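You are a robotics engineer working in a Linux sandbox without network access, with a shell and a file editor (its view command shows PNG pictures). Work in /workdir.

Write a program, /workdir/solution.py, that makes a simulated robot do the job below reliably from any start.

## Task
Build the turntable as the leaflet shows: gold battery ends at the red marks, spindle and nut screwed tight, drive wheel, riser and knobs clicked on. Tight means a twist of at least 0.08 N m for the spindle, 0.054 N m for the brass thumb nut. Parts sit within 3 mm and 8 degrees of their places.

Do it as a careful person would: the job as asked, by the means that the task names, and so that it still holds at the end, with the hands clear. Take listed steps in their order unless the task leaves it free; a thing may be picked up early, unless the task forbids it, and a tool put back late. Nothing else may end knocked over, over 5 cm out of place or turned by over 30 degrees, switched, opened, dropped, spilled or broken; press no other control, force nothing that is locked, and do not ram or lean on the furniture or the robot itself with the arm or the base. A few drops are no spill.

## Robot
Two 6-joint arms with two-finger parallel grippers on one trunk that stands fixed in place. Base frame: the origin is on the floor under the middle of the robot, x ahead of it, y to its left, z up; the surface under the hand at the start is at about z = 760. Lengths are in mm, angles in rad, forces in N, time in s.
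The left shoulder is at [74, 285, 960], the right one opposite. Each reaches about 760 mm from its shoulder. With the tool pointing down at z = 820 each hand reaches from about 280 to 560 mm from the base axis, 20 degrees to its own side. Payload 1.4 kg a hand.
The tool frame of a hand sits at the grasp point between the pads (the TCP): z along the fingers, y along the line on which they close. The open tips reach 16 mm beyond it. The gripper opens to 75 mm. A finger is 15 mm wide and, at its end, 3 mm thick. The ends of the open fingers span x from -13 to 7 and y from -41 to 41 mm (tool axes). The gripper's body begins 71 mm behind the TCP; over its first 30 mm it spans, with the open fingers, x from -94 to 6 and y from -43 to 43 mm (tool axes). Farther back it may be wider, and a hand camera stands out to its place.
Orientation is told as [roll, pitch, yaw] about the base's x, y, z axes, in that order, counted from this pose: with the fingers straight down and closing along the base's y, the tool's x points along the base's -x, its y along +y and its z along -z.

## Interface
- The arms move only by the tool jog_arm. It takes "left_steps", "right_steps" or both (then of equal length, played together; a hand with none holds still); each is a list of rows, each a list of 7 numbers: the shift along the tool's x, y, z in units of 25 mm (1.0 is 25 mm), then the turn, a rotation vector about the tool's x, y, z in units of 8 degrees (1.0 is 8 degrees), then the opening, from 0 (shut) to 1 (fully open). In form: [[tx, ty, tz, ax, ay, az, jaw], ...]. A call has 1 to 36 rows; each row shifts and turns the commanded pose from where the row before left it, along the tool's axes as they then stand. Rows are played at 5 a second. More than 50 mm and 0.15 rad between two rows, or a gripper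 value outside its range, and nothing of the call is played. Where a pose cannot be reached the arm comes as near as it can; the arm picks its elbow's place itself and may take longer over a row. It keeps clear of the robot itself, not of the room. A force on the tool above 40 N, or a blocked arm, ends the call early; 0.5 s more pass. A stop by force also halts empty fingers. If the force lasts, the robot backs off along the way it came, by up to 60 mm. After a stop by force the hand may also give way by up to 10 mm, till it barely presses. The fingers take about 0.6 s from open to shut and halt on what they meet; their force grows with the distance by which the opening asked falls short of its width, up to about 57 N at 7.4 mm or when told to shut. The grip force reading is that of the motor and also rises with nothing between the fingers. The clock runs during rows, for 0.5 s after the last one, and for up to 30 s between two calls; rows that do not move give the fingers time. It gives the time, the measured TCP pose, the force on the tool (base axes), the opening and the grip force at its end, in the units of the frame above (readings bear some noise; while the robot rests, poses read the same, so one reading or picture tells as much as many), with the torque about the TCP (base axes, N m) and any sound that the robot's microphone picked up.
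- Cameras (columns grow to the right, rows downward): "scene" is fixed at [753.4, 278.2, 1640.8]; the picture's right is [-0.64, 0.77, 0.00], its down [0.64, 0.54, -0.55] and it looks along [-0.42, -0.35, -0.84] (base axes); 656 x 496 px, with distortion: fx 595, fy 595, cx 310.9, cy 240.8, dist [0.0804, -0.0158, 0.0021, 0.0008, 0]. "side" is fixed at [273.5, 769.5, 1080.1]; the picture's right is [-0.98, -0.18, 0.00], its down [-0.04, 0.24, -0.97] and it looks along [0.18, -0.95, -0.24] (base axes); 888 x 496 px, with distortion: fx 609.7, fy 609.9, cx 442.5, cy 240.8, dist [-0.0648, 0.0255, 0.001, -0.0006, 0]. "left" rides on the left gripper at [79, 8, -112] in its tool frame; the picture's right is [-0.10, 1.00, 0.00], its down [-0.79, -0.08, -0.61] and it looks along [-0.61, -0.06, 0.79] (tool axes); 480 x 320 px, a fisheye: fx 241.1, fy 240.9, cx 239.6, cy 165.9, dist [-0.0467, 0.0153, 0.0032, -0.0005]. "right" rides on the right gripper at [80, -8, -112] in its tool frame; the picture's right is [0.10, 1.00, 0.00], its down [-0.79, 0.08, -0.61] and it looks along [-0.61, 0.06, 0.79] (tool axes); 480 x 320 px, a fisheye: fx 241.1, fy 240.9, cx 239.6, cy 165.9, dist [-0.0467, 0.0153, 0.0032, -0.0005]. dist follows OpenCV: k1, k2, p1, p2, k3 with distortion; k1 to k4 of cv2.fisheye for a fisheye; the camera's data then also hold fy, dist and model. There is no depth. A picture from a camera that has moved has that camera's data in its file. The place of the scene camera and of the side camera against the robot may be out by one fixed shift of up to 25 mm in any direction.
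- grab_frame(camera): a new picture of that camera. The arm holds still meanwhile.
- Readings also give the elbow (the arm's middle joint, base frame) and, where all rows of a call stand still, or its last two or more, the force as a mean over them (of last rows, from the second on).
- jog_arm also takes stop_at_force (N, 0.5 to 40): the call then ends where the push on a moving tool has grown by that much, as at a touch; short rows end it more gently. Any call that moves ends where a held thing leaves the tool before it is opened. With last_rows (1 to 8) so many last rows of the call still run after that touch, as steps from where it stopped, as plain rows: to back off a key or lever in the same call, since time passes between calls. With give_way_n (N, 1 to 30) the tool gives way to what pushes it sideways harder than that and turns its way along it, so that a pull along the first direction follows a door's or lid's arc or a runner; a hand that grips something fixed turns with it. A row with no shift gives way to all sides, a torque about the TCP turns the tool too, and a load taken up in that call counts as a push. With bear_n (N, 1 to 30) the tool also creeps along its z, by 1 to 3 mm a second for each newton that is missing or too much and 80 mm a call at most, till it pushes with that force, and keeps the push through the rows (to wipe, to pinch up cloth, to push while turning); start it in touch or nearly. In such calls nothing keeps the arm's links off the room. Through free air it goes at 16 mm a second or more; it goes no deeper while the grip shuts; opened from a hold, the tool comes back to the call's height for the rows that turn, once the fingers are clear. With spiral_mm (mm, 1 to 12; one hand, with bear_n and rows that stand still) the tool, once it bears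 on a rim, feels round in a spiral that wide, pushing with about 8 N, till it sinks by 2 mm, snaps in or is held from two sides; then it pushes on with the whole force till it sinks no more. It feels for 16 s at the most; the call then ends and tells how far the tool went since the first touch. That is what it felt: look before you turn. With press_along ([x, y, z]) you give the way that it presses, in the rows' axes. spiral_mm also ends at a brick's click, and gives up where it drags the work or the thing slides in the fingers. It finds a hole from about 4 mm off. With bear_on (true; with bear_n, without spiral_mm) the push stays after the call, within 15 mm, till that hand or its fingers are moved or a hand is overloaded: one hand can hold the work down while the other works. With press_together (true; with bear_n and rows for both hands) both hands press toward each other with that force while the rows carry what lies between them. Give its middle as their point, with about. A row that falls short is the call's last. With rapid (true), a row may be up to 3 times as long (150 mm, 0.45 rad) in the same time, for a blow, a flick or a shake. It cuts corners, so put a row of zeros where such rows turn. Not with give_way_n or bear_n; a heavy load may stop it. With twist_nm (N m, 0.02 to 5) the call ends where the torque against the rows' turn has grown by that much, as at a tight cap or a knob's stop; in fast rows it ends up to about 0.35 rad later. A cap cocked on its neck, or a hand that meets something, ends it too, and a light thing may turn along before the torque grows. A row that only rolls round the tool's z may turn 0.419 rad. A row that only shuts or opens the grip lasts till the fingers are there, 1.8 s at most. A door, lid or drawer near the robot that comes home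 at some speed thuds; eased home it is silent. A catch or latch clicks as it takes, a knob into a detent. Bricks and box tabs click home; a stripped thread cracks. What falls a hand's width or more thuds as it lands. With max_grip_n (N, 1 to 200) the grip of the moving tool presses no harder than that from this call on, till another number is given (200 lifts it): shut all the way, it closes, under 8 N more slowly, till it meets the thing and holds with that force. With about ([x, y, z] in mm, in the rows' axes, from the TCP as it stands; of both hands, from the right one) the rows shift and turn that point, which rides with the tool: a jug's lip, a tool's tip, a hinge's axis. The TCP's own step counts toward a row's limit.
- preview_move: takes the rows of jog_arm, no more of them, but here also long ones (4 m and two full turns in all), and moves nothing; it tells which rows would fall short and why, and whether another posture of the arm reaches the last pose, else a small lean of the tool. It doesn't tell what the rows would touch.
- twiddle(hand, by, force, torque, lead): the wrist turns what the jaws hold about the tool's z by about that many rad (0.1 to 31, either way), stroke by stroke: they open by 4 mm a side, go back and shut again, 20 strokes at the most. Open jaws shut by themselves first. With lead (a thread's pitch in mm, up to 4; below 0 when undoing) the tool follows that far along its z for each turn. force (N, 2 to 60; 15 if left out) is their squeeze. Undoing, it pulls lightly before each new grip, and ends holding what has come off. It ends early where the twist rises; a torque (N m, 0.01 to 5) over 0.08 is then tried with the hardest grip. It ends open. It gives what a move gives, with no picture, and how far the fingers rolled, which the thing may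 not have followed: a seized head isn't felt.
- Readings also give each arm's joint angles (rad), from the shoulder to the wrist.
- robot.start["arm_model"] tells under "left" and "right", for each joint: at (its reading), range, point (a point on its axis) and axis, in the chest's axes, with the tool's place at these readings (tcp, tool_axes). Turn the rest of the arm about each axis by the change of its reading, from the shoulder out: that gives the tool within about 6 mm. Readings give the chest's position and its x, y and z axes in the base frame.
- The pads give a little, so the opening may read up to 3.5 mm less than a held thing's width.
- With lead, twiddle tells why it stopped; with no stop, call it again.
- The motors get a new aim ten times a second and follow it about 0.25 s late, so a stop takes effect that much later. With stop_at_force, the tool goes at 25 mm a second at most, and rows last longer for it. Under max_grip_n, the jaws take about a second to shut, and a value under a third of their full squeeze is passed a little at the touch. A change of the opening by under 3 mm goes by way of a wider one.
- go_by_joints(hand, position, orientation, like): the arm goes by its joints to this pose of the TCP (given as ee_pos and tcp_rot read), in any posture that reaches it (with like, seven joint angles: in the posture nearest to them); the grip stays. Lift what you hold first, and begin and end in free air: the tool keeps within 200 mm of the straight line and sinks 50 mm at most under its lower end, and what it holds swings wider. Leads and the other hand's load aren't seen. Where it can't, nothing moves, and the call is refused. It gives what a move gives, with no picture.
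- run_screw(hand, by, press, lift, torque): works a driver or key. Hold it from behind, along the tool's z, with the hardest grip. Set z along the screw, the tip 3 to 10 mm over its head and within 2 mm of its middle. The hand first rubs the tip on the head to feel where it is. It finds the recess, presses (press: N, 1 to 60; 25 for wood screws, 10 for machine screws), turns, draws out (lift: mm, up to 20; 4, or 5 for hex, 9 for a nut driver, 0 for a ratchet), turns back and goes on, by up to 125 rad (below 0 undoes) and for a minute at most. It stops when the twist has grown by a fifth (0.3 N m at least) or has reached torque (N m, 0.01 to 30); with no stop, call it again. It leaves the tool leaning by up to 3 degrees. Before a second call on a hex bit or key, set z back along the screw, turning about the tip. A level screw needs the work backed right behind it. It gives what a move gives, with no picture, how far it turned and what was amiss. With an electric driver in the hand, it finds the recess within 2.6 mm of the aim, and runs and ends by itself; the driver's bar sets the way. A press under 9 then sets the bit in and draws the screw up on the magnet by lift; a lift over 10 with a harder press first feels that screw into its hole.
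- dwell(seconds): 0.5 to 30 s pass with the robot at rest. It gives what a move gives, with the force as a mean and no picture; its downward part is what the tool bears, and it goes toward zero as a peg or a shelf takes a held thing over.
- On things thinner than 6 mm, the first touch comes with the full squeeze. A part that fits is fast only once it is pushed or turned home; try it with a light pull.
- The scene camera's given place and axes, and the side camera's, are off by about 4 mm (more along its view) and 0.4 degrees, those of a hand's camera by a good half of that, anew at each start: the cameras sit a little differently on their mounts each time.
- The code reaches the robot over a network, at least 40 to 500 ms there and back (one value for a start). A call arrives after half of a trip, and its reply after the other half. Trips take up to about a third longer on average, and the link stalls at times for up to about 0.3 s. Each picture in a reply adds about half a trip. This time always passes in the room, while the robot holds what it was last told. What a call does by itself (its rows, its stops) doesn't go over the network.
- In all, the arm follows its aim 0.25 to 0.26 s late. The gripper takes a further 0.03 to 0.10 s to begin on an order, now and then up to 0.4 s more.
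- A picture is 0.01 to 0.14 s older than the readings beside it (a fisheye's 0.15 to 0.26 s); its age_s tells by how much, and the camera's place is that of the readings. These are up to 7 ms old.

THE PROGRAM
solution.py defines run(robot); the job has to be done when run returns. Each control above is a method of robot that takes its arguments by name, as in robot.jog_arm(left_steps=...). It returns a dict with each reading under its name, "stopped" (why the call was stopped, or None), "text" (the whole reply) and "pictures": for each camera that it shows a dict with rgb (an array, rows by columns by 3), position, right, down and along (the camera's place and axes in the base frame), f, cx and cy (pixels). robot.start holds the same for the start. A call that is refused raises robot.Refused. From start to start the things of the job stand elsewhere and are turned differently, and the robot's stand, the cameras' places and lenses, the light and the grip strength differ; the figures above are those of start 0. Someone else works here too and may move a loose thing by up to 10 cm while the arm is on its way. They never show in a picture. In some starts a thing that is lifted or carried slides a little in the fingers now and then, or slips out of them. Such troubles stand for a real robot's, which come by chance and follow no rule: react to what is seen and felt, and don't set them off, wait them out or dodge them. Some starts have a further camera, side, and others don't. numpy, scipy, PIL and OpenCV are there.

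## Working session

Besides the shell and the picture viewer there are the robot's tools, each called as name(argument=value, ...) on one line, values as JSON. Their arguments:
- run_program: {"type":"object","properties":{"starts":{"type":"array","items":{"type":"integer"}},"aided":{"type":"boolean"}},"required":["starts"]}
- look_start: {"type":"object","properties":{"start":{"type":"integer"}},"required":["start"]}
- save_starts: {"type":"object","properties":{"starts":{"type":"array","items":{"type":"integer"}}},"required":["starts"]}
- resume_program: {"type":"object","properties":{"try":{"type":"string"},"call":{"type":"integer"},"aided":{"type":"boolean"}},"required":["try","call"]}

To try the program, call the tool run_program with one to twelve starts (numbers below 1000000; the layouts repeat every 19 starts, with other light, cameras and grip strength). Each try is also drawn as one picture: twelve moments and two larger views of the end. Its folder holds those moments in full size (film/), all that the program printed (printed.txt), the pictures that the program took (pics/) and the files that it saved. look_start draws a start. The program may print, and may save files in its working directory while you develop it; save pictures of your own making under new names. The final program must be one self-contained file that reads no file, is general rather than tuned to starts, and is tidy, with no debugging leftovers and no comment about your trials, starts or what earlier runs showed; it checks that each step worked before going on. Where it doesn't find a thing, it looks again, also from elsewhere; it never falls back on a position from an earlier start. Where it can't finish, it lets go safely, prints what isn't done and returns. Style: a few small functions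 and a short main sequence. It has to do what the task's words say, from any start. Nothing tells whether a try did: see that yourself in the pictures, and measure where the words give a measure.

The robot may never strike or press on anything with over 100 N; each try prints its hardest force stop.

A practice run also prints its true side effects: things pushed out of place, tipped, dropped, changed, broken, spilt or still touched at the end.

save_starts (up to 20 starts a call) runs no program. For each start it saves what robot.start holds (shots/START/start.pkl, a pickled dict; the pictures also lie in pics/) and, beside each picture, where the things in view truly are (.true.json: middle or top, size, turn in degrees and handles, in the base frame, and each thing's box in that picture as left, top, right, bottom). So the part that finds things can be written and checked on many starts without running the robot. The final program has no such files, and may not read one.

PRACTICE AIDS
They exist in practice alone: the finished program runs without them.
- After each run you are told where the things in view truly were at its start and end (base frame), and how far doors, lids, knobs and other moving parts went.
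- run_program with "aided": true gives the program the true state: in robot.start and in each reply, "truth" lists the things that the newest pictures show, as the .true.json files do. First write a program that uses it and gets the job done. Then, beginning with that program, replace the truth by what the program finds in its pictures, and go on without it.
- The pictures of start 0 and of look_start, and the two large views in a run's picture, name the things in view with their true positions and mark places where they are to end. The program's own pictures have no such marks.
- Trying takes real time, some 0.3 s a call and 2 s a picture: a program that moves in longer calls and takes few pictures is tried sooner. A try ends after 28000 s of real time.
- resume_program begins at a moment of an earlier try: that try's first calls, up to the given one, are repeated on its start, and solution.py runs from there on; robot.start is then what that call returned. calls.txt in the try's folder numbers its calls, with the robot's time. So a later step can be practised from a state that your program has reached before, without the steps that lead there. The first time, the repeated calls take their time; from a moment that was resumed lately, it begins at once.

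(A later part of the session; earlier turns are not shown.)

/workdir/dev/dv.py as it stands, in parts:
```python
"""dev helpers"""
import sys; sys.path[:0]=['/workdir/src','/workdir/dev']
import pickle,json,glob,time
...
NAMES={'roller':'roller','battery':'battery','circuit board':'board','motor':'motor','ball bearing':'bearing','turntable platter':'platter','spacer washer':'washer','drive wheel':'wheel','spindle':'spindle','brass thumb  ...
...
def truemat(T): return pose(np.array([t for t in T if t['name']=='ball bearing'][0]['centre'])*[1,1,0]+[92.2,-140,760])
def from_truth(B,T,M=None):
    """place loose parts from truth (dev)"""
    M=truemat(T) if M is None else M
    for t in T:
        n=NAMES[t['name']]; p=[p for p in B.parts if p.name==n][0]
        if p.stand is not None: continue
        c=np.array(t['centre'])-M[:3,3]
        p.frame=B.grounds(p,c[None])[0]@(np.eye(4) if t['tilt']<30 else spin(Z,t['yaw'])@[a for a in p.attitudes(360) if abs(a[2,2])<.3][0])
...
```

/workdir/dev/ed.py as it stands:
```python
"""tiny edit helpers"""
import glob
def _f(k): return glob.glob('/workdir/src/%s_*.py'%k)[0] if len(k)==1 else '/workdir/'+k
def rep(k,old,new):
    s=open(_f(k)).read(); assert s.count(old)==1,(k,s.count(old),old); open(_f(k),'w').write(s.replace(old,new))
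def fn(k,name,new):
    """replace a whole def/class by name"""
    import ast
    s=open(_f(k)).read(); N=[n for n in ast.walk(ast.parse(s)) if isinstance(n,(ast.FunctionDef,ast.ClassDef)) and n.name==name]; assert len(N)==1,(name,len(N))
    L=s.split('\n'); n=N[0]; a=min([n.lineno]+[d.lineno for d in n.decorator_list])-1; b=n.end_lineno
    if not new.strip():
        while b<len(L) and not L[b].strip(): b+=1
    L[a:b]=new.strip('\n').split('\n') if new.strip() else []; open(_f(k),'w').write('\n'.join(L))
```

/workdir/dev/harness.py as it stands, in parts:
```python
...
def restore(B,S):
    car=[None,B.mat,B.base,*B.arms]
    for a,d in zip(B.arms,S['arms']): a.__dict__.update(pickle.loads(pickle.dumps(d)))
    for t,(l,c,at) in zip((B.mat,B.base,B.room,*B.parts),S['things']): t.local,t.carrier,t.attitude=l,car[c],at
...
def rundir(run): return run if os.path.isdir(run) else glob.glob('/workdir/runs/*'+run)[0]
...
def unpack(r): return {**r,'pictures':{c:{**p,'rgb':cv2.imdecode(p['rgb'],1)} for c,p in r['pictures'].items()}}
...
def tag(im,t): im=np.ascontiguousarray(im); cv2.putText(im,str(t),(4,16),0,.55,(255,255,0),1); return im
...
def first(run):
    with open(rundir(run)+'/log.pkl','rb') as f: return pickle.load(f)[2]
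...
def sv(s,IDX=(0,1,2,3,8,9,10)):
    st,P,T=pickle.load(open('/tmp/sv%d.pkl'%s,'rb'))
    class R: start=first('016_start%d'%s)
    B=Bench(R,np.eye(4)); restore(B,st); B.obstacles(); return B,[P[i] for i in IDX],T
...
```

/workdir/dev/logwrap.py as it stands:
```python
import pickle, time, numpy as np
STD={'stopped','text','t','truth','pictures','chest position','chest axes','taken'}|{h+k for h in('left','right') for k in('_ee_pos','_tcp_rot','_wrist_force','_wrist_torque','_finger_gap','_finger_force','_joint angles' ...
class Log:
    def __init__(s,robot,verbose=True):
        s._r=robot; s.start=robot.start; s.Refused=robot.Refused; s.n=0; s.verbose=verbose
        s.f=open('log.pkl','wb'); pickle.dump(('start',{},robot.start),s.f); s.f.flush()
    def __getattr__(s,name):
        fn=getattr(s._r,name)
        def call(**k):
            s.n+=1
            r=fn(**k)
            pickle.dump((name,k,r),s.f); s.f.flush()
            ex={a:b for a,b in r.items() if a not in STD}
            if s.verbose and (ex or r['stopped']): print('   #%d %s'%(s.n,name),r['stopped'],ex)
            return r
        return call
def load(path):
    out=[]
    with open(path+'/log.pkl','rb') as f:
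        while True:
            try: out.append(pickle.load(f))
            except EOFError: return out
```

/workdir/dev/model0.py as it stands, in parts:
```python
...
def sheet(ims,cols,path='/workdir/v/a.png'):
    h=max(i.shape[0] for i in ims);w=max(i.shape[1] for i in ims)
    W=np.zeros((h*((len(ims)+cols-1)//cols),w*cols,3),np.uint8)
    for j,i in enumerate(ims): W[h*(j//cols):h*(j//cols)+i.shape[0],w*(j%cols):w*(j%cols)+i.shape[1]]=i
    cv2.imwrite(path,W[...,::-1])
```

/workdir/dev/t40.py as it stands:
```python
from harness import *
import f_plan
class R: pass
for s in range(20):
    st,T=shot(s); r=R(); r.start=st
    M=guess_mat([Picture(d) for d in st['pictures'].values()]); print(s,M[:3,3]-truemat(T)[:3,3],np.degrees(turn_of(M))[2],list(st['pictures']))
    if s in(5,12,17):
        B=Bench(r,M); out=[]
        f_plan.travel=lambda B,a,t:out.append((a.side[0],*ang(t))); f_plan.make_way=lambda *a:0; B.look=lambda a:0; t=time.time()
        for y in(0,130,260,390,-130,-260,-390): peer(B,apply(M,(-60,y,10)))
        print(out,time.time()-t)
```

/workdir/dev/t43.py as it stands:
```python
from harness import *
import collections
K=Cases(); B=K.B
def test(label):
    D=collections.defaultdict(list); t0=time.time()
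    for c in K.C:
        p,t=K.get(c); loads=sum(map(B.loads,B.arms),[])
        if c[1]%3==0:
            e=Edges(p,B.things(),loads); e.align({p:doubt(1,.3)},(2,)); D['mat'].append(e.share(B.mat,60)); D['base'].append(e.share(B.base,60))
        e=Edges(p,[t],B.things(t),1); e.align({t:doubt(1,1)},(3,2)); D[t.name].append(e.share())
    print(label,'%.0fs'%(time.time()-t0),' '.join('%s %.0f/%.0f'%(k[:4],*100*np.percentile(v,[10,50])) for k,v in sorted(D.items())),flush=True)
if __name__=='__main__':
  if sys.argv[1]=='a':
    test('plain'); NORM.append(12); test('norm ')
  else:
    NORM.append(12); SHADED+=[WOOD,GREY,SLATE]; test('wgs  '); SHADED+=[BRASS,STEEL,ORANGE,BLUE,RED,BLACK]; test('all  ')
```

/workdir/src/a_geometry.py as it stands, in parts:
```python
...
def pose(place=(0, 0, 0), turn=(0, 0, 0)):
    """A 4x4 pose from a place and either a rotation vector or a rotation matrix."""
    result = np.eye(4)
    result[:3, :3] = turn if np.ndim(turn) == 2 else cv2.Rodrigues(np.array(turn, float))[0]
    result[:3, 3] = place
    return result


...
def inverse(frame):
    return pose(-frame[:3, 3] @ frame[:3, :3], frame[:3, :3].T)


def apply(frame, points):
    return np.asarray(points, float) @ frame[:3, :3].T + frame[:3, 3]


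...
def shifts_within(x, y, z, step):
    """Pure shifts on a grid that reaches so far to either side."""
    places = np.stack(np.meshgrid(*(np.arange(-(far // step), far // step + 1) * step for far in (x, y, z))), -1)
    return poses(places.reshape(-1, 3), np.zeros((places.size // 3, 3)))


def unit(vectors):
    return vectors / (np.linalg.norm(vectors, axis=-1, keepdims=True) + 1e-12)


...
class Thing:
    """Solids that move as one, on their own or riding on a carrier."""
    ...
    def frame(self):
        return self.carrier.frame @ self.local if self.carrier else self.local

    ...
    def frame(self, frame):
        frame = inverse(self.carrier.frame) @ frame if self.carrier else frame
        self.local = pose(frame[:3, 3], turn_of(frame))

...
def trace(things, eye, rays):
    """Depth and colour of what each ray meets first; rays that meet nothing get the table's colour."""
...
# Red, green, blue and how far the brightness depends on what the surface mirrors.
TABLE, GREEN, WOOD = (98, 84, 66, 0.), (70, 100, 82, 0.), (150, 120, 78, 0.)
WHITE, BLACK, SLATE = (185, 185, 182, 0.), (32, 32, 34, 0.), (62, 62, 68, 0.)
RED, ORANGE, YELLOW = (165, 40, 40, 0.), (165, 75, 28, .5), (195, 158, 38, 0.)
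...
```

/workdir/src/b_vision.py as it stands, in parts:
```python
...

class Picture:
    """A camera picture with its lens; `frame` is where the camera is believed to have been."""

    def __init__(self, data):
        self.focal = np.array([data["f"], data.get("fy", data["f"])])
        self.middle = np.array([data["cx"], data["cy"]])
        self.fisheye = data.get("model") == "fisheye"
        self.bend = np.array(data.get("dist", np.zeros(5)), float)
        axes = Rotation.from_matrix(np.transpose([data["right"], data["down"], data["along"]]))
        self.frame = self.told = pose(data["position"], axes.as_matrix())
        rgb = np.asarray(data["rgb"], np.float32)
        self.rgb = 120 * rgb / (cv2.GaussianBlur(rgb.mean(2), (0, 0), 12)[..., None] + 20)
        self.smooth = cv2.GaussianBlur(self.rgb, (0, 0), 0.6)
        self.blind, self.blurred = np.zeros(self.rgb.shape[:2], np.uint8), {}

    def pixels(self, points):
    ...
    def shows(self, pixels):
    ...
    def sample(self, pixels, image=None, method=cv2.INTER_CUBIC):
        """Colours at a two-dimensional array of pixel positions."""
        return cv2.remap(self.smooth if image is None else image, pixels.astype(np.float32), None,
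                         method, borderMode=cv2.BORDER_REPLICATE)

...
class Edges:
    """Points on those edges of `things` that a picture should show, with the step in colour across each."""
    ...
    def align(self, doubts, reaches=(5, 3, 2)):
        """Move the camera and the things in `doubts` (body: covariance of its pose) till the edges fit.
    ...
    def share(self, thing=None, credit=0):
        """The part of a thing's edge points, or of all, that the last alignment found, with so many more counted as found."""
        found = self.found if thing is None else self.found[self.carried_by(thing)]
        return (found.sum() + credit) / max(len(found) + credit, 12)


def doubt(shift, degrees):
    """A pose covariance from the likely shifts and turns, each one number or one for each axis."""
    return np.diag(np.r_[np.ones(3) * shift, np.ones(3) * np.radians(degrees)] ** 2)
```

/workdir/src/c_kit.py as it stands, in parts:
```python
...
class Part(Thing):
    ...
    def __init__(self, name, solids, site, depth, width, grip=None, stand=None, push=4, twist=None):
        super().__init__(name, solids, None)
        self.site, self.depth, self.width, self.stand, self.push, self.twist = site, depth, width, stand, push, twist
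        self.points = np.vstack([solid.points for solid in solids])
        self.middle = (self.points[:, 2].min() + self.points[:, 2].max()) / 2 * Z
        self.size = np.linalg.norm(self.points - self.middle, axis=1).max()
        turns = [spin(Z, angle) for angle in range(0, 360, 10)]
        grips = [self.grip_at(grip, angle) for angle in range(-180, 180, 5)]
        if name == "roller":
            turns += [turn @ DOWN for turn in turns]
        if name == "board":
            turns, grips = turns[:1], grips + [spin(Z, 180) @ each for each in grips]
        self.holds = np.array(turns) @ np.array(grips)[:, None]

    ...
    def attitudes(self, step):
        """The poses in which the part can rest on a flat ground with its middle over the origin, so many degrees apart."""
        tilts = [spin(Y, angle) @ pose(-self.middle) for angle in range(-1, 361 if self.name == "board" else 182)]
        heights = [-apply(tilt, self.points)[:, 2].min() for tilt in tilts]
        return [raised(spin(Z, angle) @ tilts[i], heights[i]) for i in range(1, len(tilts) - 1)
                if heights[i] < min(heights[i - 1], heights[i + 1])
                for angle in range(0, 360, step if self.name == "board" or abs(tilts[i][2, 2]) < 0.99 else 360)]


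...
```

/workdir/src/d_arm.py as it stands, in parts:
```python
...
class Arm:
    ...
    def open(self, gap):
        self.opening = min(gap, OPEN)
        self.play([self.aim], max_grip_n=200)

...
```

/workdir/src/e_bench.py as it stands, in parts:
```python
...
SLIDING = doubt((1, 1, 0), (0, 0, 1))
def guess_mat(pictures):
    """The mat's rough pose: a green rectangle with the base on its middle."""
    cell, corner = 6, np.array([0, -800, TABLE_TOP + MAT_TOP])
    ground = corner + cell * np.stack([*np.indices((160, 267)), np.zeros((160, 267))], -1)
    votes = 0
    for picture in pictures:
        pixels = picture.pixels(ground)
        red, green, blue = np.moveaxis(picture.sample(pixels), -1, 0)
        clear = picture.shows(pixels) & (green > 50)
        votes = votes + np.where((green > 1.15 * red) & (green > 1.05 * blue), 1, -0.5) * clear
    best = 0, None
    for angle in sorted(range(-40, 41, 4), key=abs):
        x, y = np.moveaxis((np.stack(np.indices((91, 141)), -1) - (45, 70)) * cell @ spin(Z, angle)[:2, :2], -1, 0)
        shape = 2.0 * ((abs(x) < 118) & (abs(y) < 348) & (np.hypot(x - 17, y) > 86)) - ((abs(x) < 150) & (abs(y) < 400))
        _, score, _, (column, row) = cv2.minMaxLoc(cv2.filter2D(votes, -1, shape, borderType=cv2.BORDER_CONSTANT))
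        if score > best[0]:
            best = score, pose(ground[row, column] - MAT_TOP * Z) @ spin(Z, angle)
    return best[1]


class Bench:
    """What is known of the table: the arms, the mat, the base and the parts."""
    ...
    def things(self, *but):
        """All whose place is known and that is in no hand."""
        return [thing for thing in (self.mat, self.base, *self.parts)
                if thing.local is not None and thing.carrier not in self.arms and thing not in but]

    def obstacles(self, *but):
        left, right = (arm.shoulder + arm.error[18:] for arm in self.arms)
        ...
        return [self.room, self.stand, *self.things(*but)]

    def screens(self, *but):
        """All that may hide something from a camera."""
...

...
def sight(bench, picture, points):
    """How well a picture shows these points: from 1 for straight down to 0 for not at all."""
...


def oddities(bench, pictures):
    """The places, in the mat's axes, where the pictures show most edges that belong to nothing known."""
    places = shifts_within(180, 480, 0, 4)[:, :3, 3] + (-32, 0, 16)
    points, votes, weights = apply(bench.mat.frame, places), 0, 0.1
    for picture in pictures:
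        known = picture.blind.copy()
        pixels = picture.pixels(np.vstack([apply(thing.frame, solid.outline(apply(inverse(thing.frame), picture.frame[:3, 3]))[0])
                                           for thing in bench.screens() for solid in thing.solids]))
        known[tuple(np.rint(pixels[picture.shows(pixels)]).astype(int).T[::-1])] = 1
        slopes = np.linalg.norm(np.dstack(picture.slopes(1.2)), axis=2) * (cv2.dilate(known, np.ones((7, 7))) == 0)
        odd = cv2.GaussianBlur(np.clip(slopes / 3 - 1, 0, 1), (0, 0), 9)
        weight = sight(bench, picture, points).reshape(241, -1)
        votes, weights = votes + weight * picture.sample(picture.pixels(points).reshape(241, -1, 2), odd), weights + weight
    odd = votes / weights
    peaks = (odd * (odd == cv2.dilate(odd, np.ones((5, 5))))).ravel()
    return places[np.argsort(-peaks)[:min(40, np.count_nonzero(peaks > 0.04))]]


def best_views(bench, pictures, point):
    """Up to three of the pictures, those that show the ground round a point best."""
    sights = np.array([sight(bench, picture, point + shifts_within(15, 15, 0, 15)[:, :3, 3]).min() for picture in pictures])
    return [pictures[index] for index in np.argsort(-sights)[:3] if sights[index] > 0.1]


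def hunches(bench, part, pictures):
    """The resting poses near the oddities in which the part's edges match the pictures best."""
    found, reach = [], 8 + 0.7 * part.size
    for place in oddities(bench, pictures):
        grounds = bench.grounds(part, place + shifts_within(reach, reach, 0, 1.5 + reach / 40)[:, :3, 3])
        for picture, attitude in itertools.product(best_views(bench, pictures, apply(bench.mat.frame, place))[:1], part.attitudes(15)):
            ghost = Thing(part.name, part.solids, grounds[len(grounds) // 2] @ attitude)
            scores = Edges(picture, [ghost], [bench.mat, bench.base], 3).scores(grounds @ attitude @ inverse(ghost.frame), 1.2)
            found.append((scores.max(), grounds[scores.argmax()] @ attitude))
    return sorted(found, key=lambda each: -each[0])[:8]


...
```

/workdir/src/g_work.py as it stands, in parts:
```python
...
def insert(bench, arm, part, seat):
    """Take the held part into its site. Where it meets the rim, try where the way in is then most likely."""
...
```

View /workdir/v/a.png

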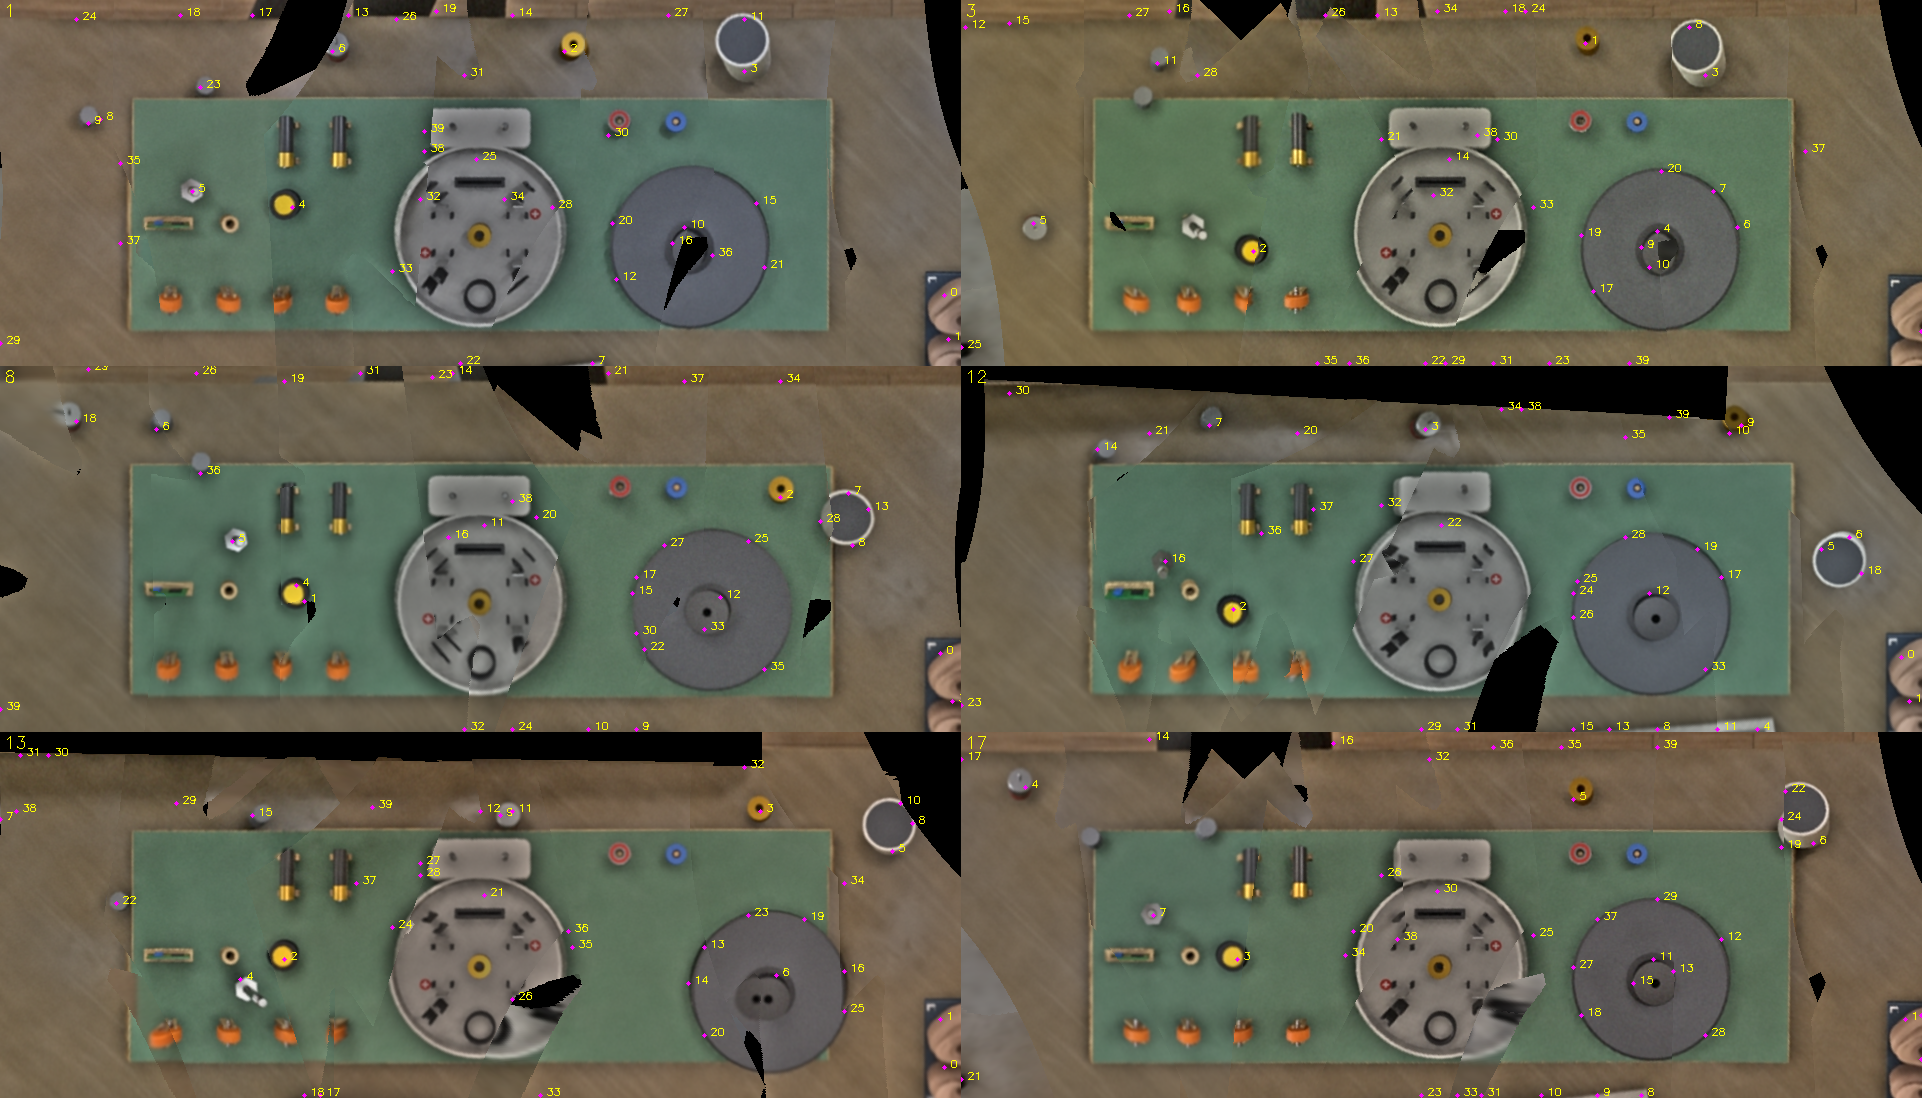

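```bash
cd /workdir; cat > /tmp/e.py <<'EOF'
import sys; sys.path.insert(0,'/workdir/dev')
from ed import *
rep('a','(185, 185, 182, 0.)','(170, 170, 167, 0.)')
rep('b','''class Picture:
''','''def tint(colours):
    """Colours on a scale where hue counts for much and brightness for little."""
    logs = np.log(np.asarray(colours, np.float32)[..., :3] + 15)
    return logs - 0.92 * logs.mean(-1, keepdims=True)


class Picture:
''')
rep('b','''        self.smooth = cv2''','''        self.green = (rgb[..., 1] > 1.15 * rgb[..., 0]) & (rgb[..., 1] > 1.05 * rgb[..., 2]) & (rgb[..., 1] > 50)
        self.tints = tint(rgb) - (np.median(tint(rgb[self.green]), axis=0) - tint(GREEN) if self.green.sum() > 2000 else 0)
        self.smooth = cv2''')
rep('e','''        red, green, blue = np.moveaxis(picture.sample(pixels), -1, 0)
        clear = picture.shows(pixels) & (green > 50)
        votes = votes + np.where((green > 1.15 * red) & (green > 1.05 * blue), 1, -0.5) * clear
''','''        votes = votes + (picture.sample(pixels, np.float32(picture.green)) - 0.2) * picture.shows(pixels)
''')
rep('c','''                if heights[i] < min(heights[i - 1], heights[i + 1])
''','''                if i == 1 or heights[i] < min(heights[i - 1], heights[i + 1], min(heights) + 7.1)
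''')
rep('c','"""The poses in which the part can rest on a flat ground with its middle over the origin, so many degrees apart."""','"""The poses in which the part may rest on a flat ground with its middle over the origin, upright first."""')
fn('e','oddities','''
def evidence(bench, picture, points, colours):
    """From -1 to 1, how much more the picture at these points is like one of the colours than like what is known there."""
    eye = picture.frame[:3, 3]
    seen = picture.sample(picture.pixels(points)[None], picture.tints)[0]
    known = np.linalg.norm(seen - tint(trace(bench.screens(), eye, unit(points - eye))[1]), axis=1)
    sought = np.min([np.linalg.norm(seen - tint(colour), axis=1) for colour in colours], axis=0)
    return (known - sought) / (known + sought + 0.1)


def hunches(bench, part, pictures):
    """The places, in the mat's axes, where the pictures show most of the part's colours."""
    places = shifts_within(164, 480, 0, 4)[:, :3, 3] + (-28, 0, 18)
    points, colours = apply(bench.mat.frame, places), {solid.colour for solid in part.solids}
    sights = np.array([sight(bench, picture, points) for picture in pictures])
    votes = np.array([evidence(bench, picture, points, colours).clip(-0.1) for picture in pictures])
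    chart = cv2.GaussianBlur(((sights * votes).sum(0) / (sights.sum(0) + 0.1)).reshape(241, -1), (0, 0), part.width / 10)
    peaks = (chart * (chart == cv2.dilate(chart, np.ones((7, 7))))).ravel()
    return places[np.argsort(-peaks)[:min(8, np.count_nonzero(peaks > max(0.01, peaks.max() / 5)))]]
''')
s=open('/workdir/src/e_bench.py').read(); a=s.rindex('def hunches'); open('/workdir/src/e_bench.py','w').write(s[:a]+'''def likely_poses(bench, part, picture, place):
    """The resting poses near a place in which the part's edges match the picture best, the upright one first."""
    found, reach = [], 10 + 0.4 * part.size
    grounds = bench.grounds(part, place + shifts_within(reach, reach, 0, 1.5)[:, :3, 3])
    for attitude in part.attitudes(15):
        ghost = Thing(part.name, part.solids, grounds[len(grounds) // 2] @ attitude)
        scores = Edges(picture, [ghost], [bench.mat, bench.base], 3).scores(grounds @ attitude @ inverse(ghost.frame), 1.2)
        found.append((scores.max(), grounds[scores.argmax()] @ attitude))
    return [frame for _, frame in found[:1] + sorted(found[1:], key=lambda each: -each[0])[:3]]


def confirm(bench, part, frame, views, freedom):
    """Fit the part from this pose to some pictures; gives how well its edges and colours then match, and its pose."""
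    ghost = Thing(part.name, part.solids, frame)
    for reaches in ((4, 3), (2,)):
        left, matches = freedom, []
        for picture in map(copy.copy, views):
            edges = Edges(picture, [ghost], bench.screens(), 1)
            left = edges.align({ghost: left, picture: doubt(0.4, 0)}, reaches)[ghost]
            eye = picture.frame[:3, 3]
            points = apply(ghost.frame, part.middle) + shifts_within(15, 15, 0, 1)[:, :3, 3] * part.size / 12
            depth, colours = trace([ghost], eye, unit(points - eye))
            matches.append((edges.share(), evidence(bench, picture, points, [colours])[np.isfinite(depth)].mean()))
    return np.sum(matches, axis=0) / (len(matches) + 0.2), ghost.frame
''')
EOF
python3 /tmp/e.py
cat > dev/t46.py <<'EOF'
from harness import *
IDX=eval(sys.argv[1])
for s in map(int,sys.argv[2:]):
    B,P,T=sv(s,IDX); M=truemat(T); out=[]; t0=time.time()
    for p in sorted([p for p in B.parts if p.local is None],key=lambda p:-p.width):
        cs=[]; hs=hunches(B,p,P)
        for i,pl in enumerate(hs):
            V=best_views(B,P,apply(B.mat.frame,pl))
            if V: cs+=[(*confirm(B,p,f,V,9*SLIDING),i) for f in likely_poses(B,p,V[0],pl)]
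        key=lambda c:c[0].sum()+.15*(c[1][2,2]>.9)
        cs.sort(key=key,reverse=True)
        if not cs: out.append(p.name+' NONE'); continue
        c=[apply(inverse(B.mat.frame)@x[1],p.middle) for x in cs]
        tr=[np.array(t['centre'])-M[:3,3] for t in T if NAMES[t['name']]==p.name][0]
        other=[x[0] for x,y in zip(cs,c) if np.linalg.norm(y-c[0])>12]+[np.zeros(2)]; alt=[x[0] for x,y in zip(cs,c) if np.linalg.norm(y-c[0])<12 and x[1][:3,2]@cs[0][1][:3,2]<.9]+[np.zeros(2)]
        out.append('%s[%d/%d] %.0f,%.0f o%.0f,%.0f a%.0f,%.0f e%.0f%s'%(p.name[:3],cs[0][2],len(hs),*100*cs[0][0],*100*other[0],*100*alt[0],np.linalg.norm(c[0]-tr),'' if cs[0][1][2,2]>.99 else ' T%.0f'%np.degrees(np.arccos(cs[0][1][2,2]))))
        p.frame=cs[0][1]
    print(s,'%.0fs'%(time.time()-t0),'; '.join(out),flush=True)
EOF
cd dev; python3 t40.py | grep -v "^\[" | cut -d"[" -f1,2 | tr '\n' ' '; echo; python3 t46.py "[0,1,2,3,8,9,10]" 1 3 5 7 8 & python3 t46.py "[0,1,2,3,8,9,10]" 12 13 14 16 17; wait
```

```text
0 [-0.2 -8.   0. ] 0.0  1 [-22.2  -4.    0. ] 4.0  2 [-10.2 -18.    0. ] 0.0  3 [-10.2  -8.    0. ] 0.0  4 [1.8 6.  0. ] 0.0  5 [13.8 10.   0. ] 0.0  6 [-2.2 12.   0. ] 0.0  7 [-10.2  -8.    0. ] 0.0  8 [-6.2 -8.   0. ] 0.0  9 [-10.2  -8.    0. ] 0.0  10 [-10.2   4.    0. ] 0.0  11 [  5.8 -18.    0. ] 0.0  12 [ 3.8 -2.   0. ] -4.0  13 [ -8.2 -14.    0. ] 0.0  14 [-8.2 -2.   0. ] 0.0  15 [-16.2   4.    0. ] 0.0  16 [-6.2  0.   0. ] 0.0  17 [-16.2  -4.    0. ] 0.0  18 [-6.2  2.   0. ] 0.0  19 [-6.2 -2.   0. ] 0.0  Traceback (most recent call last):
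  File "/workdir/dev/t46.py", line 6, in <module>
    cs=[]; hs=hunches(B,p,P)
              ~~~~~~~^^^^^^^
  File "/workdir/src/e_bench.py", line 147, in hunches
    votes = np.array([evidence(bench, picture, points, colours).clip(-0.1) for picture in pictures])
                      ~~~~~~~~^^^^^^^^^^^^^^^^^^^^^^^^^^^^^^^^^
  File "/workdir/src/e_bench.py", line 136, in evidence
    seen = picture.sample(picture.pixels(points)[None], picture.tints)[0]
                                                        ^^^^^^^^^^^^^
AttributeError: 'Picture' object has no attribute 'tints'
Traceback (most recent call last):
  File "/workdir/dev/t46.py", line 6, in <module>
    cs=[]; hs=hunches(B,p,P)
              ~~~~~~~^^^^^^^
  File "/workdir/src/e_bench.py", line 147, in hunches
    votes = np.array([evidence(bench, picture, points, colours).clip(-0.1) for picture in pictures])
                      ~~~~~~~~^^^^^^^^^^^^^^^^^^^^^^^^^^^^^^^^^
  File "/workdir/src/e_bench.py", line 136, in evidence
    seen = picture.sample(picture.pixels(points)[None], picture.tints)[0]
                                                        ^^^^^^^^^^^^^
AttributeError: 'Picture' object has no attribute 'tints'
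```

```bash
cd /workdir; cat > /tmp/e.py <<'EOF'
import sys; sys.path.insert(0,'/workdir/dev')
from ed import *
fn('dev/harness.py','sv','''
def sv(s,IDX=(0,1,2,3,8,9,10)):
    st,P,T=pickle.load(open('/tmp/sv%d.pkl'%s,'rb')); L=load(rundir('016_start%d'%s)); D=[list(unpack(r)['pictures'].values())[0] for a,k,r in L if a=='grab_frame']
    class R: start=L[0][2]
    B=Bench(R,np.eye(4)); restore(B,st); B.obstacles(); Q=[Picture(D[i]) for i in IDX]
    for q,i in zip(Q,IDX): q.frame,q.blind=P[i].frame,P[i].blind
    return B,Q,T
''')
EOF
python3 /tmp/e.py; cd dev; python3 t46.py "[0,1,2,3,8,9,10]" 1 3 5 7 8 & python3 t46.py "[0,1,2,3,8,9,10]" 12 13 14 16 17; wait
```

```text
1 13s ris[0/6] 81,36 o27,34 a34,19 e1; pla[0/4] 76,22 o22,-12 a30,15 e1; whe[0/8] 83,23 o45,-20 a83,4 e0; mot[1/8] 32,17 o36,6 a22,-11 e132; nut[0/1] 85,-3 o0,0 a40,-6 e1; spi[7/8] 39,23 o46,17 a0,0 e200; kno[2/8] 68,35 o65,38 a57,25 e1; kno[2/8] 65,38 o56,28 a43,31 e121
12 13s ris[0/2] 83,42 o13,16 a83,29 e1; pla[0/3] 76,22 o25,-16 a38,16 e1; whe[0/7] 91,25 o42,8 a91,2 e0; mot[4/8] 61,13 o28,20 a36,5 e1; nut NONE; spi[1/8] 34,19 o34,17 a0,0 e121; kno[2/7] 37,28 o36,22 a48,25 e721; kno[3/8] 36,22 o42,24 a23,21 e81
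3 13s ris[0/4] 83,35 o26,15 a82,24 e1; pla[3/4] 21,-28 o7,-26 a0,0 e252; whe[1/4] 91,24 o23,3 a91,4 e1; mot[0/8] 82,31 o42,16 a27,16 e1; nut[0/1] 77,4 o0,0 a39,-9 e1; spi[2/8] 62,27 o50,37 a0,0 e0; kno[1/8] 78,37 o78,28 a77,34 e1; kno[3/8] 78,28 o29,16 a77,23 e48
13 15s ris[1/4] 9,20 o17,20 a21,8 e162; pla[1/3] 73,20 o14,-17 a71,14 e1; whe[1/5] 91,25 o34,24 a91,4 e0; mot[1/8] 69,18 o25,27 a43,14 e1; nut[0/1] 65,6 o0,0 a61,6 e7 T90; spi[2/8] 44,13 o27,29 a0,0 e171; kno[1/8] 74,43 o43,28 a75,33 e168; kno[1/7] 43,28 o51,24 a53,25 e700
5 10s ris[0/3] 88,40 o25,14 a86,26 e1 T13; pla[0/3] 71,21 o20,-18 a46,17 e1; whe[0/7] 91,22 o45,13 a91,5 e0; mot[3/5] 62,17 o45,24 a41,14 e1; nut[0/1] 37,-1 o0,0 a44,3 e2; spi[5/6] 60,14 o53,15 a0,0 e1; kno[1/7] 86,42 o78,16 a81,36 e1; kno[4/6] 78,16 o42,30 a74,8 e181
14 11s ris[0/8] 78,37 o19,12 a70,25 e1; pla[0/4] 79,20 o16,-18 a31,15 e1; whe[0/5] 91,27 o49,10 a91,7 e0; mot[0/8] 66,18 o45,19 a42,17 e2; nut[0/1] 76,4 o0,0 a40,-3 e0; spi[2/8] 45,28 o29,22 a0,0 e117; kno[0/8] 87,40 o75,8 a79,33 e1; kno[6/8] 75,8 o52,28 a54,-3 e150
7 11s ris[0/5] 85,34 o15,15 a83,24 e1; pla[0/2] 78,21 o0,0 a29,16 e0; whe[0/6] 91,25 o38,-7 a91,4 e0; mot[0/8] 33,18 o58,-17 a33,26 e61; nut[0/1] 72,4 o0,0 a48,4 e1; spi[0/8] 48,29 o52,14 a0,0 e172 T99; kno[0/8] 77,35 o48,28 a79,31 e152; kno[0/8] 48,28 o41,18 a56,25 e702
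16 10s ris[0/5] 80,37 o19,13 a76,24 e2 T13; pla[0/3] 78,21 o22,-22 a26,16 e1; whe[0/7] 83,21 o49,9 a83,6 e0; mot[0/8] 65,21 o47,14 a43,19 e1; nut[0/1] 75,6 o0,0 a49,7 e0; spi[1/8] 45,15 o57,13 a0,0 e154; kno[0/8] 58,37 o53,28 a58,34 e137; kno[0/8] 53,28 o39,20 a54,19 e705
8 11s ris[0/4] 83,38 o20,16 a83,26 e2 T12; pla[0/3] 65,19 o9,-6 a31,13 e1; whe[2/7] 42,5 o37,9 a30,-22 e498; mot[0/8] 29,22 o34,16 a23,6 e864; nut NONE; spi[5/8] 46,16 o42,3 a41,-8 e707 T99; kno[0/8] 78,38 o73,27 a75,35 e61; kno[0/8] 73,27 o56,22 a31,24 e1
17 9s ris[0/4] 73,35 o21,14 a74,25 e4 T13; pla[0/4] 62,20 o19,-26 a40,17 e1; whe[0/7] 83,21 o35,11 a83,4 e0; mot[1/8] 61,17 o35,10 a37,18 e2; nut[0/1] 78,1 o0,0 a43,4 e1; spi[3/8] 55,23 o54,30 a0,0 e99; kno[2/8] 78,32 o74,22 a40,-8 e113; kno[5/8] 74,22 o51,28 a43,10 e101
```

```bash
cd /workdir; cat > /tmp/e.py <<'EOF'
import sys; sys.path.insert(0,'/workdir/dev')
from ed import *
fn('b','tint','''
def tint(colours):
    """Colours on a scale where hue counts for much and brightness for little."""
    colours = np.asarray(colours, np.float32)[..., :3] + 12
    brightness = colours.mean(-1, keepdims=True)
    return colours / brightness + 0.06 * np.log(brightness)
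''')
rep('b','tint(rgb) - (np.median(tint(rgb[self.green]), axis=0) - tint(GREEN) if self.green.sum() > 2000 else 0)','tint(rgb * GREEN[:3] / np.median(rgb[self.green], axis=0) if self.green.sum() > 2000 else rgb)')
EOF
python3 /tmp/e.py; cat > dev/t48.py <<'EOF'
from harness import *
import collections,a_geometry
N={v:k for k,v in vars(a_geometry).items() if isinstance(v,tuple) and len(v)==4}; D=collections.defaultdict(list)
def take(B,p,rgb,only=None):
    bal=(rgb*np.float32(GREEN[:3])/np.median(rgb[p.green],0)).astype(np.float32); eye=p.frame[:3,3]
    for t in B.things():
        big=t in(B.mat,B.base); pts=apply(t.frame,shifts_within(190,400,0,10)[:,:3,3]) if big else apply(t.frame,t.middle)+shifts_within(12,12,0,1)[:,:3,3]*t.size/12
        r=unit(pts-eye); d,c=trace(B.screens(),eye,r); own=trace([t],eye,r)[0]==d; ok=own&(sight(B,p,pts)>.25); col=p.sample(p.pixels(pts)[None],bal)[0]
        for k,n in N.items():
            m=ok&(c==k).all(1)
            if m.sum()>5 and (n!='TABLE' or t is B.mat): D[n,t.name].append(np.median(col[m],0))
for s in(1,3,5,7,8,12,13,14,16,17):
    B,P,T=sv(s,range(14)); from_truth(B,T); L=[list(unpack(r)['pictures'].values())[0]['rgb'] for a,k,r in load(rundir('016_start%d'%s)) if a=='grab_frame']
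    for p,rgb in zip(P,L): take(B,p,rgb)
for k,v in sorted(D.items()): print(k,getattr(a_geometry,k[0])[:3],np.median(v,0).round(),'spread',np.percentile(np.linalg.norm(tint(v)-tint(np.median(v,0)),axis=1),[50,90]))
EOF
cd dev; python3 t48.py
```

```text
('BLACK', 'base') (32, 32, 34) [37. 40. 39.] spread [0.03 0.05]
('BLACK', 'battery') (32, 32, 34) [36. 41. 39.] spread [0.03 0.05]
('BLACK', 'board') (32, 32, 34) [22. 33. 24.] spread [0.06 0.13]
('BLACK', 'platter') (32, 32, 34) [39. 43. 42.] spread [0.02 0.03]
('BLACK', 'wheel') (32, 32, 34) [33. 37. 29.] spread [0.05 0.12]
('BLUE', 'board') (45, 85, 170) [33. 64. 85.] spread [0.08 0.17]
('BLUE', 'washer') (45, 85, 170) [ 53.  86. 133.] spread [0.04 0.07]
('BRASS', 'base') (160, 118, 25) [95. 83. 30.] spread [0.06 0.1 ]
('BRASS', 'battery') (160, 118, 25) [106.  97.  39.] spread [0.05 0.09]
('BRASS', 'nut') (160, 118, 25) [124. 109.  39.] spread [0.05 0.14]
('GREEN', 'mat') (70, 100, 82) [ 70. 100.  82.] spread [0.01 0.01]
('GREY', 'knob') (106, 106, 110) [85. 95. 96.] spread [0.01 0.06]
('LEAD', 'knob') (50, 50, 52) [50. 56. 54.] spread [0.05 0.08]
('ORANGE', 'roller') (165, 75, 28) [138.  86.  38.] spread [0.03 0.12]
('PINE', 'board') (18, 70, 32) [34. 69. 43.] spread [0.11 0.19]
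('POLISH', 'motor') (105, 100, 102) [112. 124. 122.] spread [0.02 0.06]
('POLISH', 'spindle') (105, 100, 102) [82. 93. 86.] spread [0.03 0.09]
('RED', 'bearing') (165, 40, 40) [119.  66.  62.] spread [0.1  0.28]
('RED', 'motor') (165, 40, 40) [44. 31. 24.] spread [0.08 0.15]
('SLATE', 'platter') (62, 62, 68) [57. 65. 67.] spread [0.01 0.02]
('SLATE', 'riser') (62, 62, 68) [58. 65. 66.] spread [0.02 0.02]
('STEEL', 'bearing') (130, 130, 130) [102.  90.  84.] spread [0.06 0.15]
('STEEL', 'motor') (130, 130, 130) [51. 51. 45.] spread [0.08 0.15]
('STEEL', 'roller') (130, 130, 130) [88. 84. 67.] spread [0.08 0.16]
('STEEL', 'spindle') (130, 130, 130) [58. 76. 63.] spread [0.03 0.1 ]
('TABLE', 'mat') (98, 84, 66) [88. 87. 69.] spread [0.01 0.03]
('WHITE', 'base') (170, 170, 167) [139. 152. 144.] spread [0.01 0.02]
('WHITE', 'riser') (170, 170, 167) [114. 124. 111.] spread [0.04 0.09]
('WOOD', 'mat') (150, 120, 78) [85. 91. 67.] spread [0.06 0.12]
('YELLOW', 'wheel') (195, 158, 38) [178. 166.  44.] spread [0.05 0.13]
```

```bash
cd /workdir; python3 - <<'EOF'
s=open('/workdir/src/a_geometry.py').read(); a=s.index('TABLE, GREEN, WOOD =')
open('/workdir/src/a_geometry.py','w').write(s[:a]+'''TABLE, GREEN, WOOD = (97, 87, 71, 0.), (77, 100, 84, 0.), (140, 116, 80, .4)
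WHITE, BLACK, SLATE = (155, 154, 150, 0.), (37, 38, 38, 0.), (63, 65, 68, 0.)
RED, ORANGE, YELLOW = (140, 52, 50, 0.), (155, 84, 37, .5), (196, 166, 45, 0.)
BLUE, PINE, GILT = (55, 86, 140, 0.), (28, 69, 40, 0.), (75, 80, 35, 0.)
BRASS, STEEL, POLISH = (140, 110, 37, .5), (135, 135, 135, 1.), (100, 100, 100, .8)
GREY, LEAD = (96, 97, 101, .7), (52, 53, 52, .7)
''')
import sys; sys.path.insert(0,'/workdir/dev')
from ed import *
rep('e','''    chart = cv2.GaussianBlur(((sights * votes).sum(0) / (sights.sum(0) + 0.1)).reshape(241, -1), (0, 0), part.width / 10)
''','''    chart = ((sights * votes).sum(0) / (sights.sum(0) + 0.1)).reshape(241, -1)
    bench.chart = chart
    chart = cv2.GaussianBlur(chart, (0, 0), part.bulk / 7) - cv2.GaussianBlur(chart, (0, 0), part.bulk / 2.5)
''')
rep('e','.clip(-0.1)','.clip(0)')
rep('c','''        self.size = np.linalg.norm(self.points - self.middle, axis=1).max()''','''        self.bulk, self.size = np.percentile(np.linalg.norm(self.points - self.middle, axis=1), (50, 100))''')
EOF
cat > dev/t47.py <<'EOF'
from harness import *
ims=[]
for s in map(int,sys.argv[2:]):
    B,P,T=sv(s); from_truth(B,T); p=[p for p in B.parts if p.name==sys.argv[1]][0]; tr=apply(inverse(B.mat.frame)@p.frame,p.middle); p.local=None
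    hs=hunches(B,p,P); im=cv2.resize(np.dstack([(B.chart.T*500).clip(0,255).astype(np.uint8)]*3),None,fx=3,fy=3,interpolation=cv2.INTER_NEAREST)
    px=lambda o:(int((o[1]+482)*.75),int((o[0]+194)*.75))
    for i,o in enumerate(hs): cv2.circle(im,px(o),2,(255,0,255),-1); cv2.putText(im,str(i),(px(o)[0]+6,px(o)[1]),0,.4,(255,255,0))
    cv2.circle(im,px(tr),14,(0,255,0),1); ims.append(tag(im,s))
sheet(ims,2)
EOF
cd dev; sed -i "s/test('plain'); NORM.append(12); test('norm ')/test('now')/" t43.py; python3 t43.py a & python3 t47.py spindle 1 7 8 12 13 14 16 17 && echo ok; wait
```

```text
ok
now 11s base 76/89 batt 63/90 bear 67/80 boar 78/88 knob 58/76 mat 61/74 moto 28/69 nut 75/90 plat 76/89 rise 96/99 roll 77/86 spin 63/81 wash 52/79 whee 95/97
```

View /workdir/v/a.png

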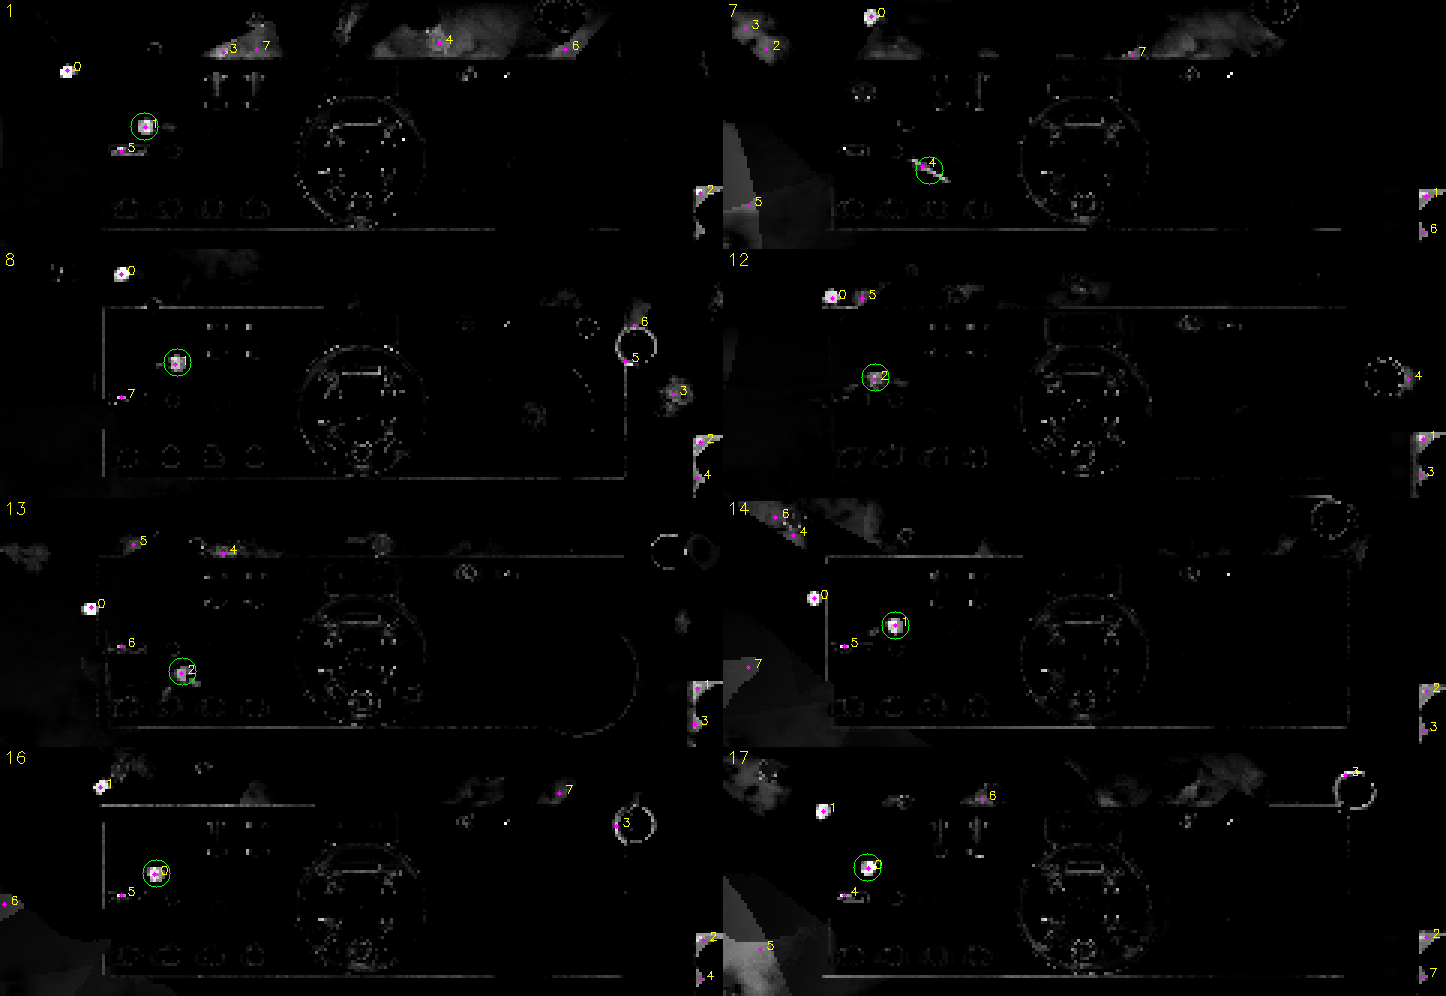

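```bash
cd /workdir; python3 - <<'EOF'
import sys; sys.path.insert(0,'/workdir/dev')
from ed import *
rep('e','''    sights = np.array([sight(bench, picture, point + shifts_within(15, 15, 0, 15)[:, :3, 3]).min() for picture in pictures])
    return [pictures[index] for index in np.argsort(-sights)[:3] if sights[index] > 0.1]''','''    sights = np.array([sight(bench, picture, point + shifts_within(16, 16, 0, 8)[:, :3, 3]) for picture in pictures])
    sights = sights.mean(1) * (sights > 0).mean(1) ** 2
    return [pictures[index] for index in np.argsort(-sights)[:3] if sights[index] > sights.max() / 4]''')
EOF
cd dev; python3 t46.py "[0,1,2,3,8,9,10]" 1 3 5 7 8 & python3 t46.py "[0,1,2,3,8,9,10]" 12 13 14 16 17; wait
```

```text
12 11s ris[0/4] 83,50 o9,39 a83,30 e1; pla[0/1] 76,46 o0,0 a41,38 e1; whe[0/8] 91,32 o64,10 a91,6 e0; mot[1/8] 61,14 o50,6 a37,1 e1; nut[0/2] 79,34 o20,-32 a79,34 e1; spi[3/7] 69,11 o50,4 a0,0 e0; kno[0/4] 62,43 o70,27 a58,30 e111; kno[0/3] 70,27 o37,24 a66,39 e1
1 16s ris[0/6] 81,36 o16,36 a32,15 e1; pla[0/1] 75,40 o0,0 a31,31 e1; whe[0/8] 91,36 o37,-5 a91,11 e0; mot[1/8] 52,26 o42,12 a51,-15 e1; nut[0/1] 36,13 o0,0 a39,22 e7; spi[2/8] 76,28 o27,30 a0,0 e1; kno[0/8] 69,38 o65,42 a54,25 e1; kno[0/8] 65,42 o53,27 a43,27 e121
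13 15s ris[0/4] 74,44 o9,39 a61,28 e1; pla[0/1] 82,46 o0,0 a55,36 e0; whe[0/7] 90,36 o40,1 a91,9 e0; mot[0/7] 68,24 o37,1 a35,18 e1; nut[0/1] 67,50 o0,0 a67,50 e1; spi[3/8] 69,13 o35,17 a0,0 e1; kno[0/5] 73,49 o71,39 a65,29 e168; kno[0/5] 71,39 o44,24 a0,0 e1
3 14s ris[0/8] 83,34 o27,35 a82,20 e1; pla[0/1] 83,42 o0,0 a28,34 e0; whe[0/8] 94,29 o57,2 a93,8 e0; mot[0/8] 66,37 o45,38 a31,15 e1; nut[0/2] 39,23 o22,-42 a38,23 e6 T90; spi[0/8] 61,38 o56,37 a0,0 e0; kno[0/7] 78,42 o77,40 a75,28 e48; kno[0/6] 77,40 o56,28 a78,30 e1
14 13s ris[0/5] 78,39 o16,35 a71,22 e1; pla[0/1] 78,40 o0,0 a34,33 e1; whe[0/6] 91,41 o50,3 a91,13 e0; mot[0/7] 70,23 o41,13 a43,16 e3; nut[0/1] 77,41 o0,0 a41,34 e0; spi[2/8] 72,21 o41,13 a0,0 e0; kno[1/5] 86,41 o77,47 a46,24 e1; kno[0/4] 77,47 o54,27 a77,30 e149
5 11s ris[0/3] 89,43 o21,39 a86,28 e1 T13; pla[0/1] 71,41 o0,0 a45,37 e1; whe[0/8] 91,33 o43,-3 a91,11 e0; mot[1/8] 65,16 o32,16 a40,8 e1; nut[0/2] 68,45 o63,1 a42,42 e2; spi[1/8] 57,28 o48,3 a0,0 e1; kno[0/7] 87,44 o77,35 a82,34 e1; kno[0/6] 77,35 o43,29 a75,20 e181
16 12s ris[0/5] 80,48 o11,35 a77,27 e2 T13; pla[0/1] 78,42 o0,0 a27,34 e1; whe[0/8] 91,36 o37,-3 a91,10 e0; mot[0/8] 66,28 o57,19 a42,21 e2; nut[0/1] 82,39 o0,0 a50,42 e0; spi[1/8] 69,32 o48,4 a0,0 e1; kno[0/5] 84,45 o54,38 a78,34 e1; kno[0/4] 54,38 o50,28 a69,31 e137
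7 13s ris[0/4] 85,36 o8,42 a83,19 e1; pla[0/1] 81,46 o0,0 a40,40 e0; whe[0/7] 91,34 o54,-1 a91,9 e0; mot[0/8] 80,33 o29,18 a38,-28 e1; nut[0/1] 54,36 o0,0 a43,31 e6 T90; spi[5/8] 69,4 o42,24 a0,0 e1 T99; kno[0/7] 77,39 o73,36 a78,29 e152; kno[0/8] 73,36 o70,27 a74,18 e0
17 13s ris[0/8] 73,39 o37,33 a74,23 e4 T13; pla[0/1] 62,44 o0,0 a42,40 e1; whe[0/6] 91,38 o39,-2 a91,12 e0; mot[0/8] 64,23 o33,24 a38,18 e2; nut[0/1] 81,40 o0,0 a53,35 e1; spi[0/8] 77,39 o33,33 a0,0 e1; kno[0/5] 84,45 o74,40 a78,31 e113; kno[0/4] 74,40 o46,27 a51,29 e1
8 12s ris[0/4] 83,48 o17,38 a83,30 e2 T12; pla[0/1] 65,41 o0,0 a34,34 e1; whe[0/7] 91,33 o37,11 a91,8 e0; mot[0/8] 66,20 o53,-2 a55,3 e1; nut[0/1] 51,51 o0,0 a49,51 e0; spi[2/8] 77,21 o34,14 a0,0 e0; kno[0/4] 82,44 o75,41 a46,30 e1; kno[0/3] 75,41 o48,29 a76,33 e61
```

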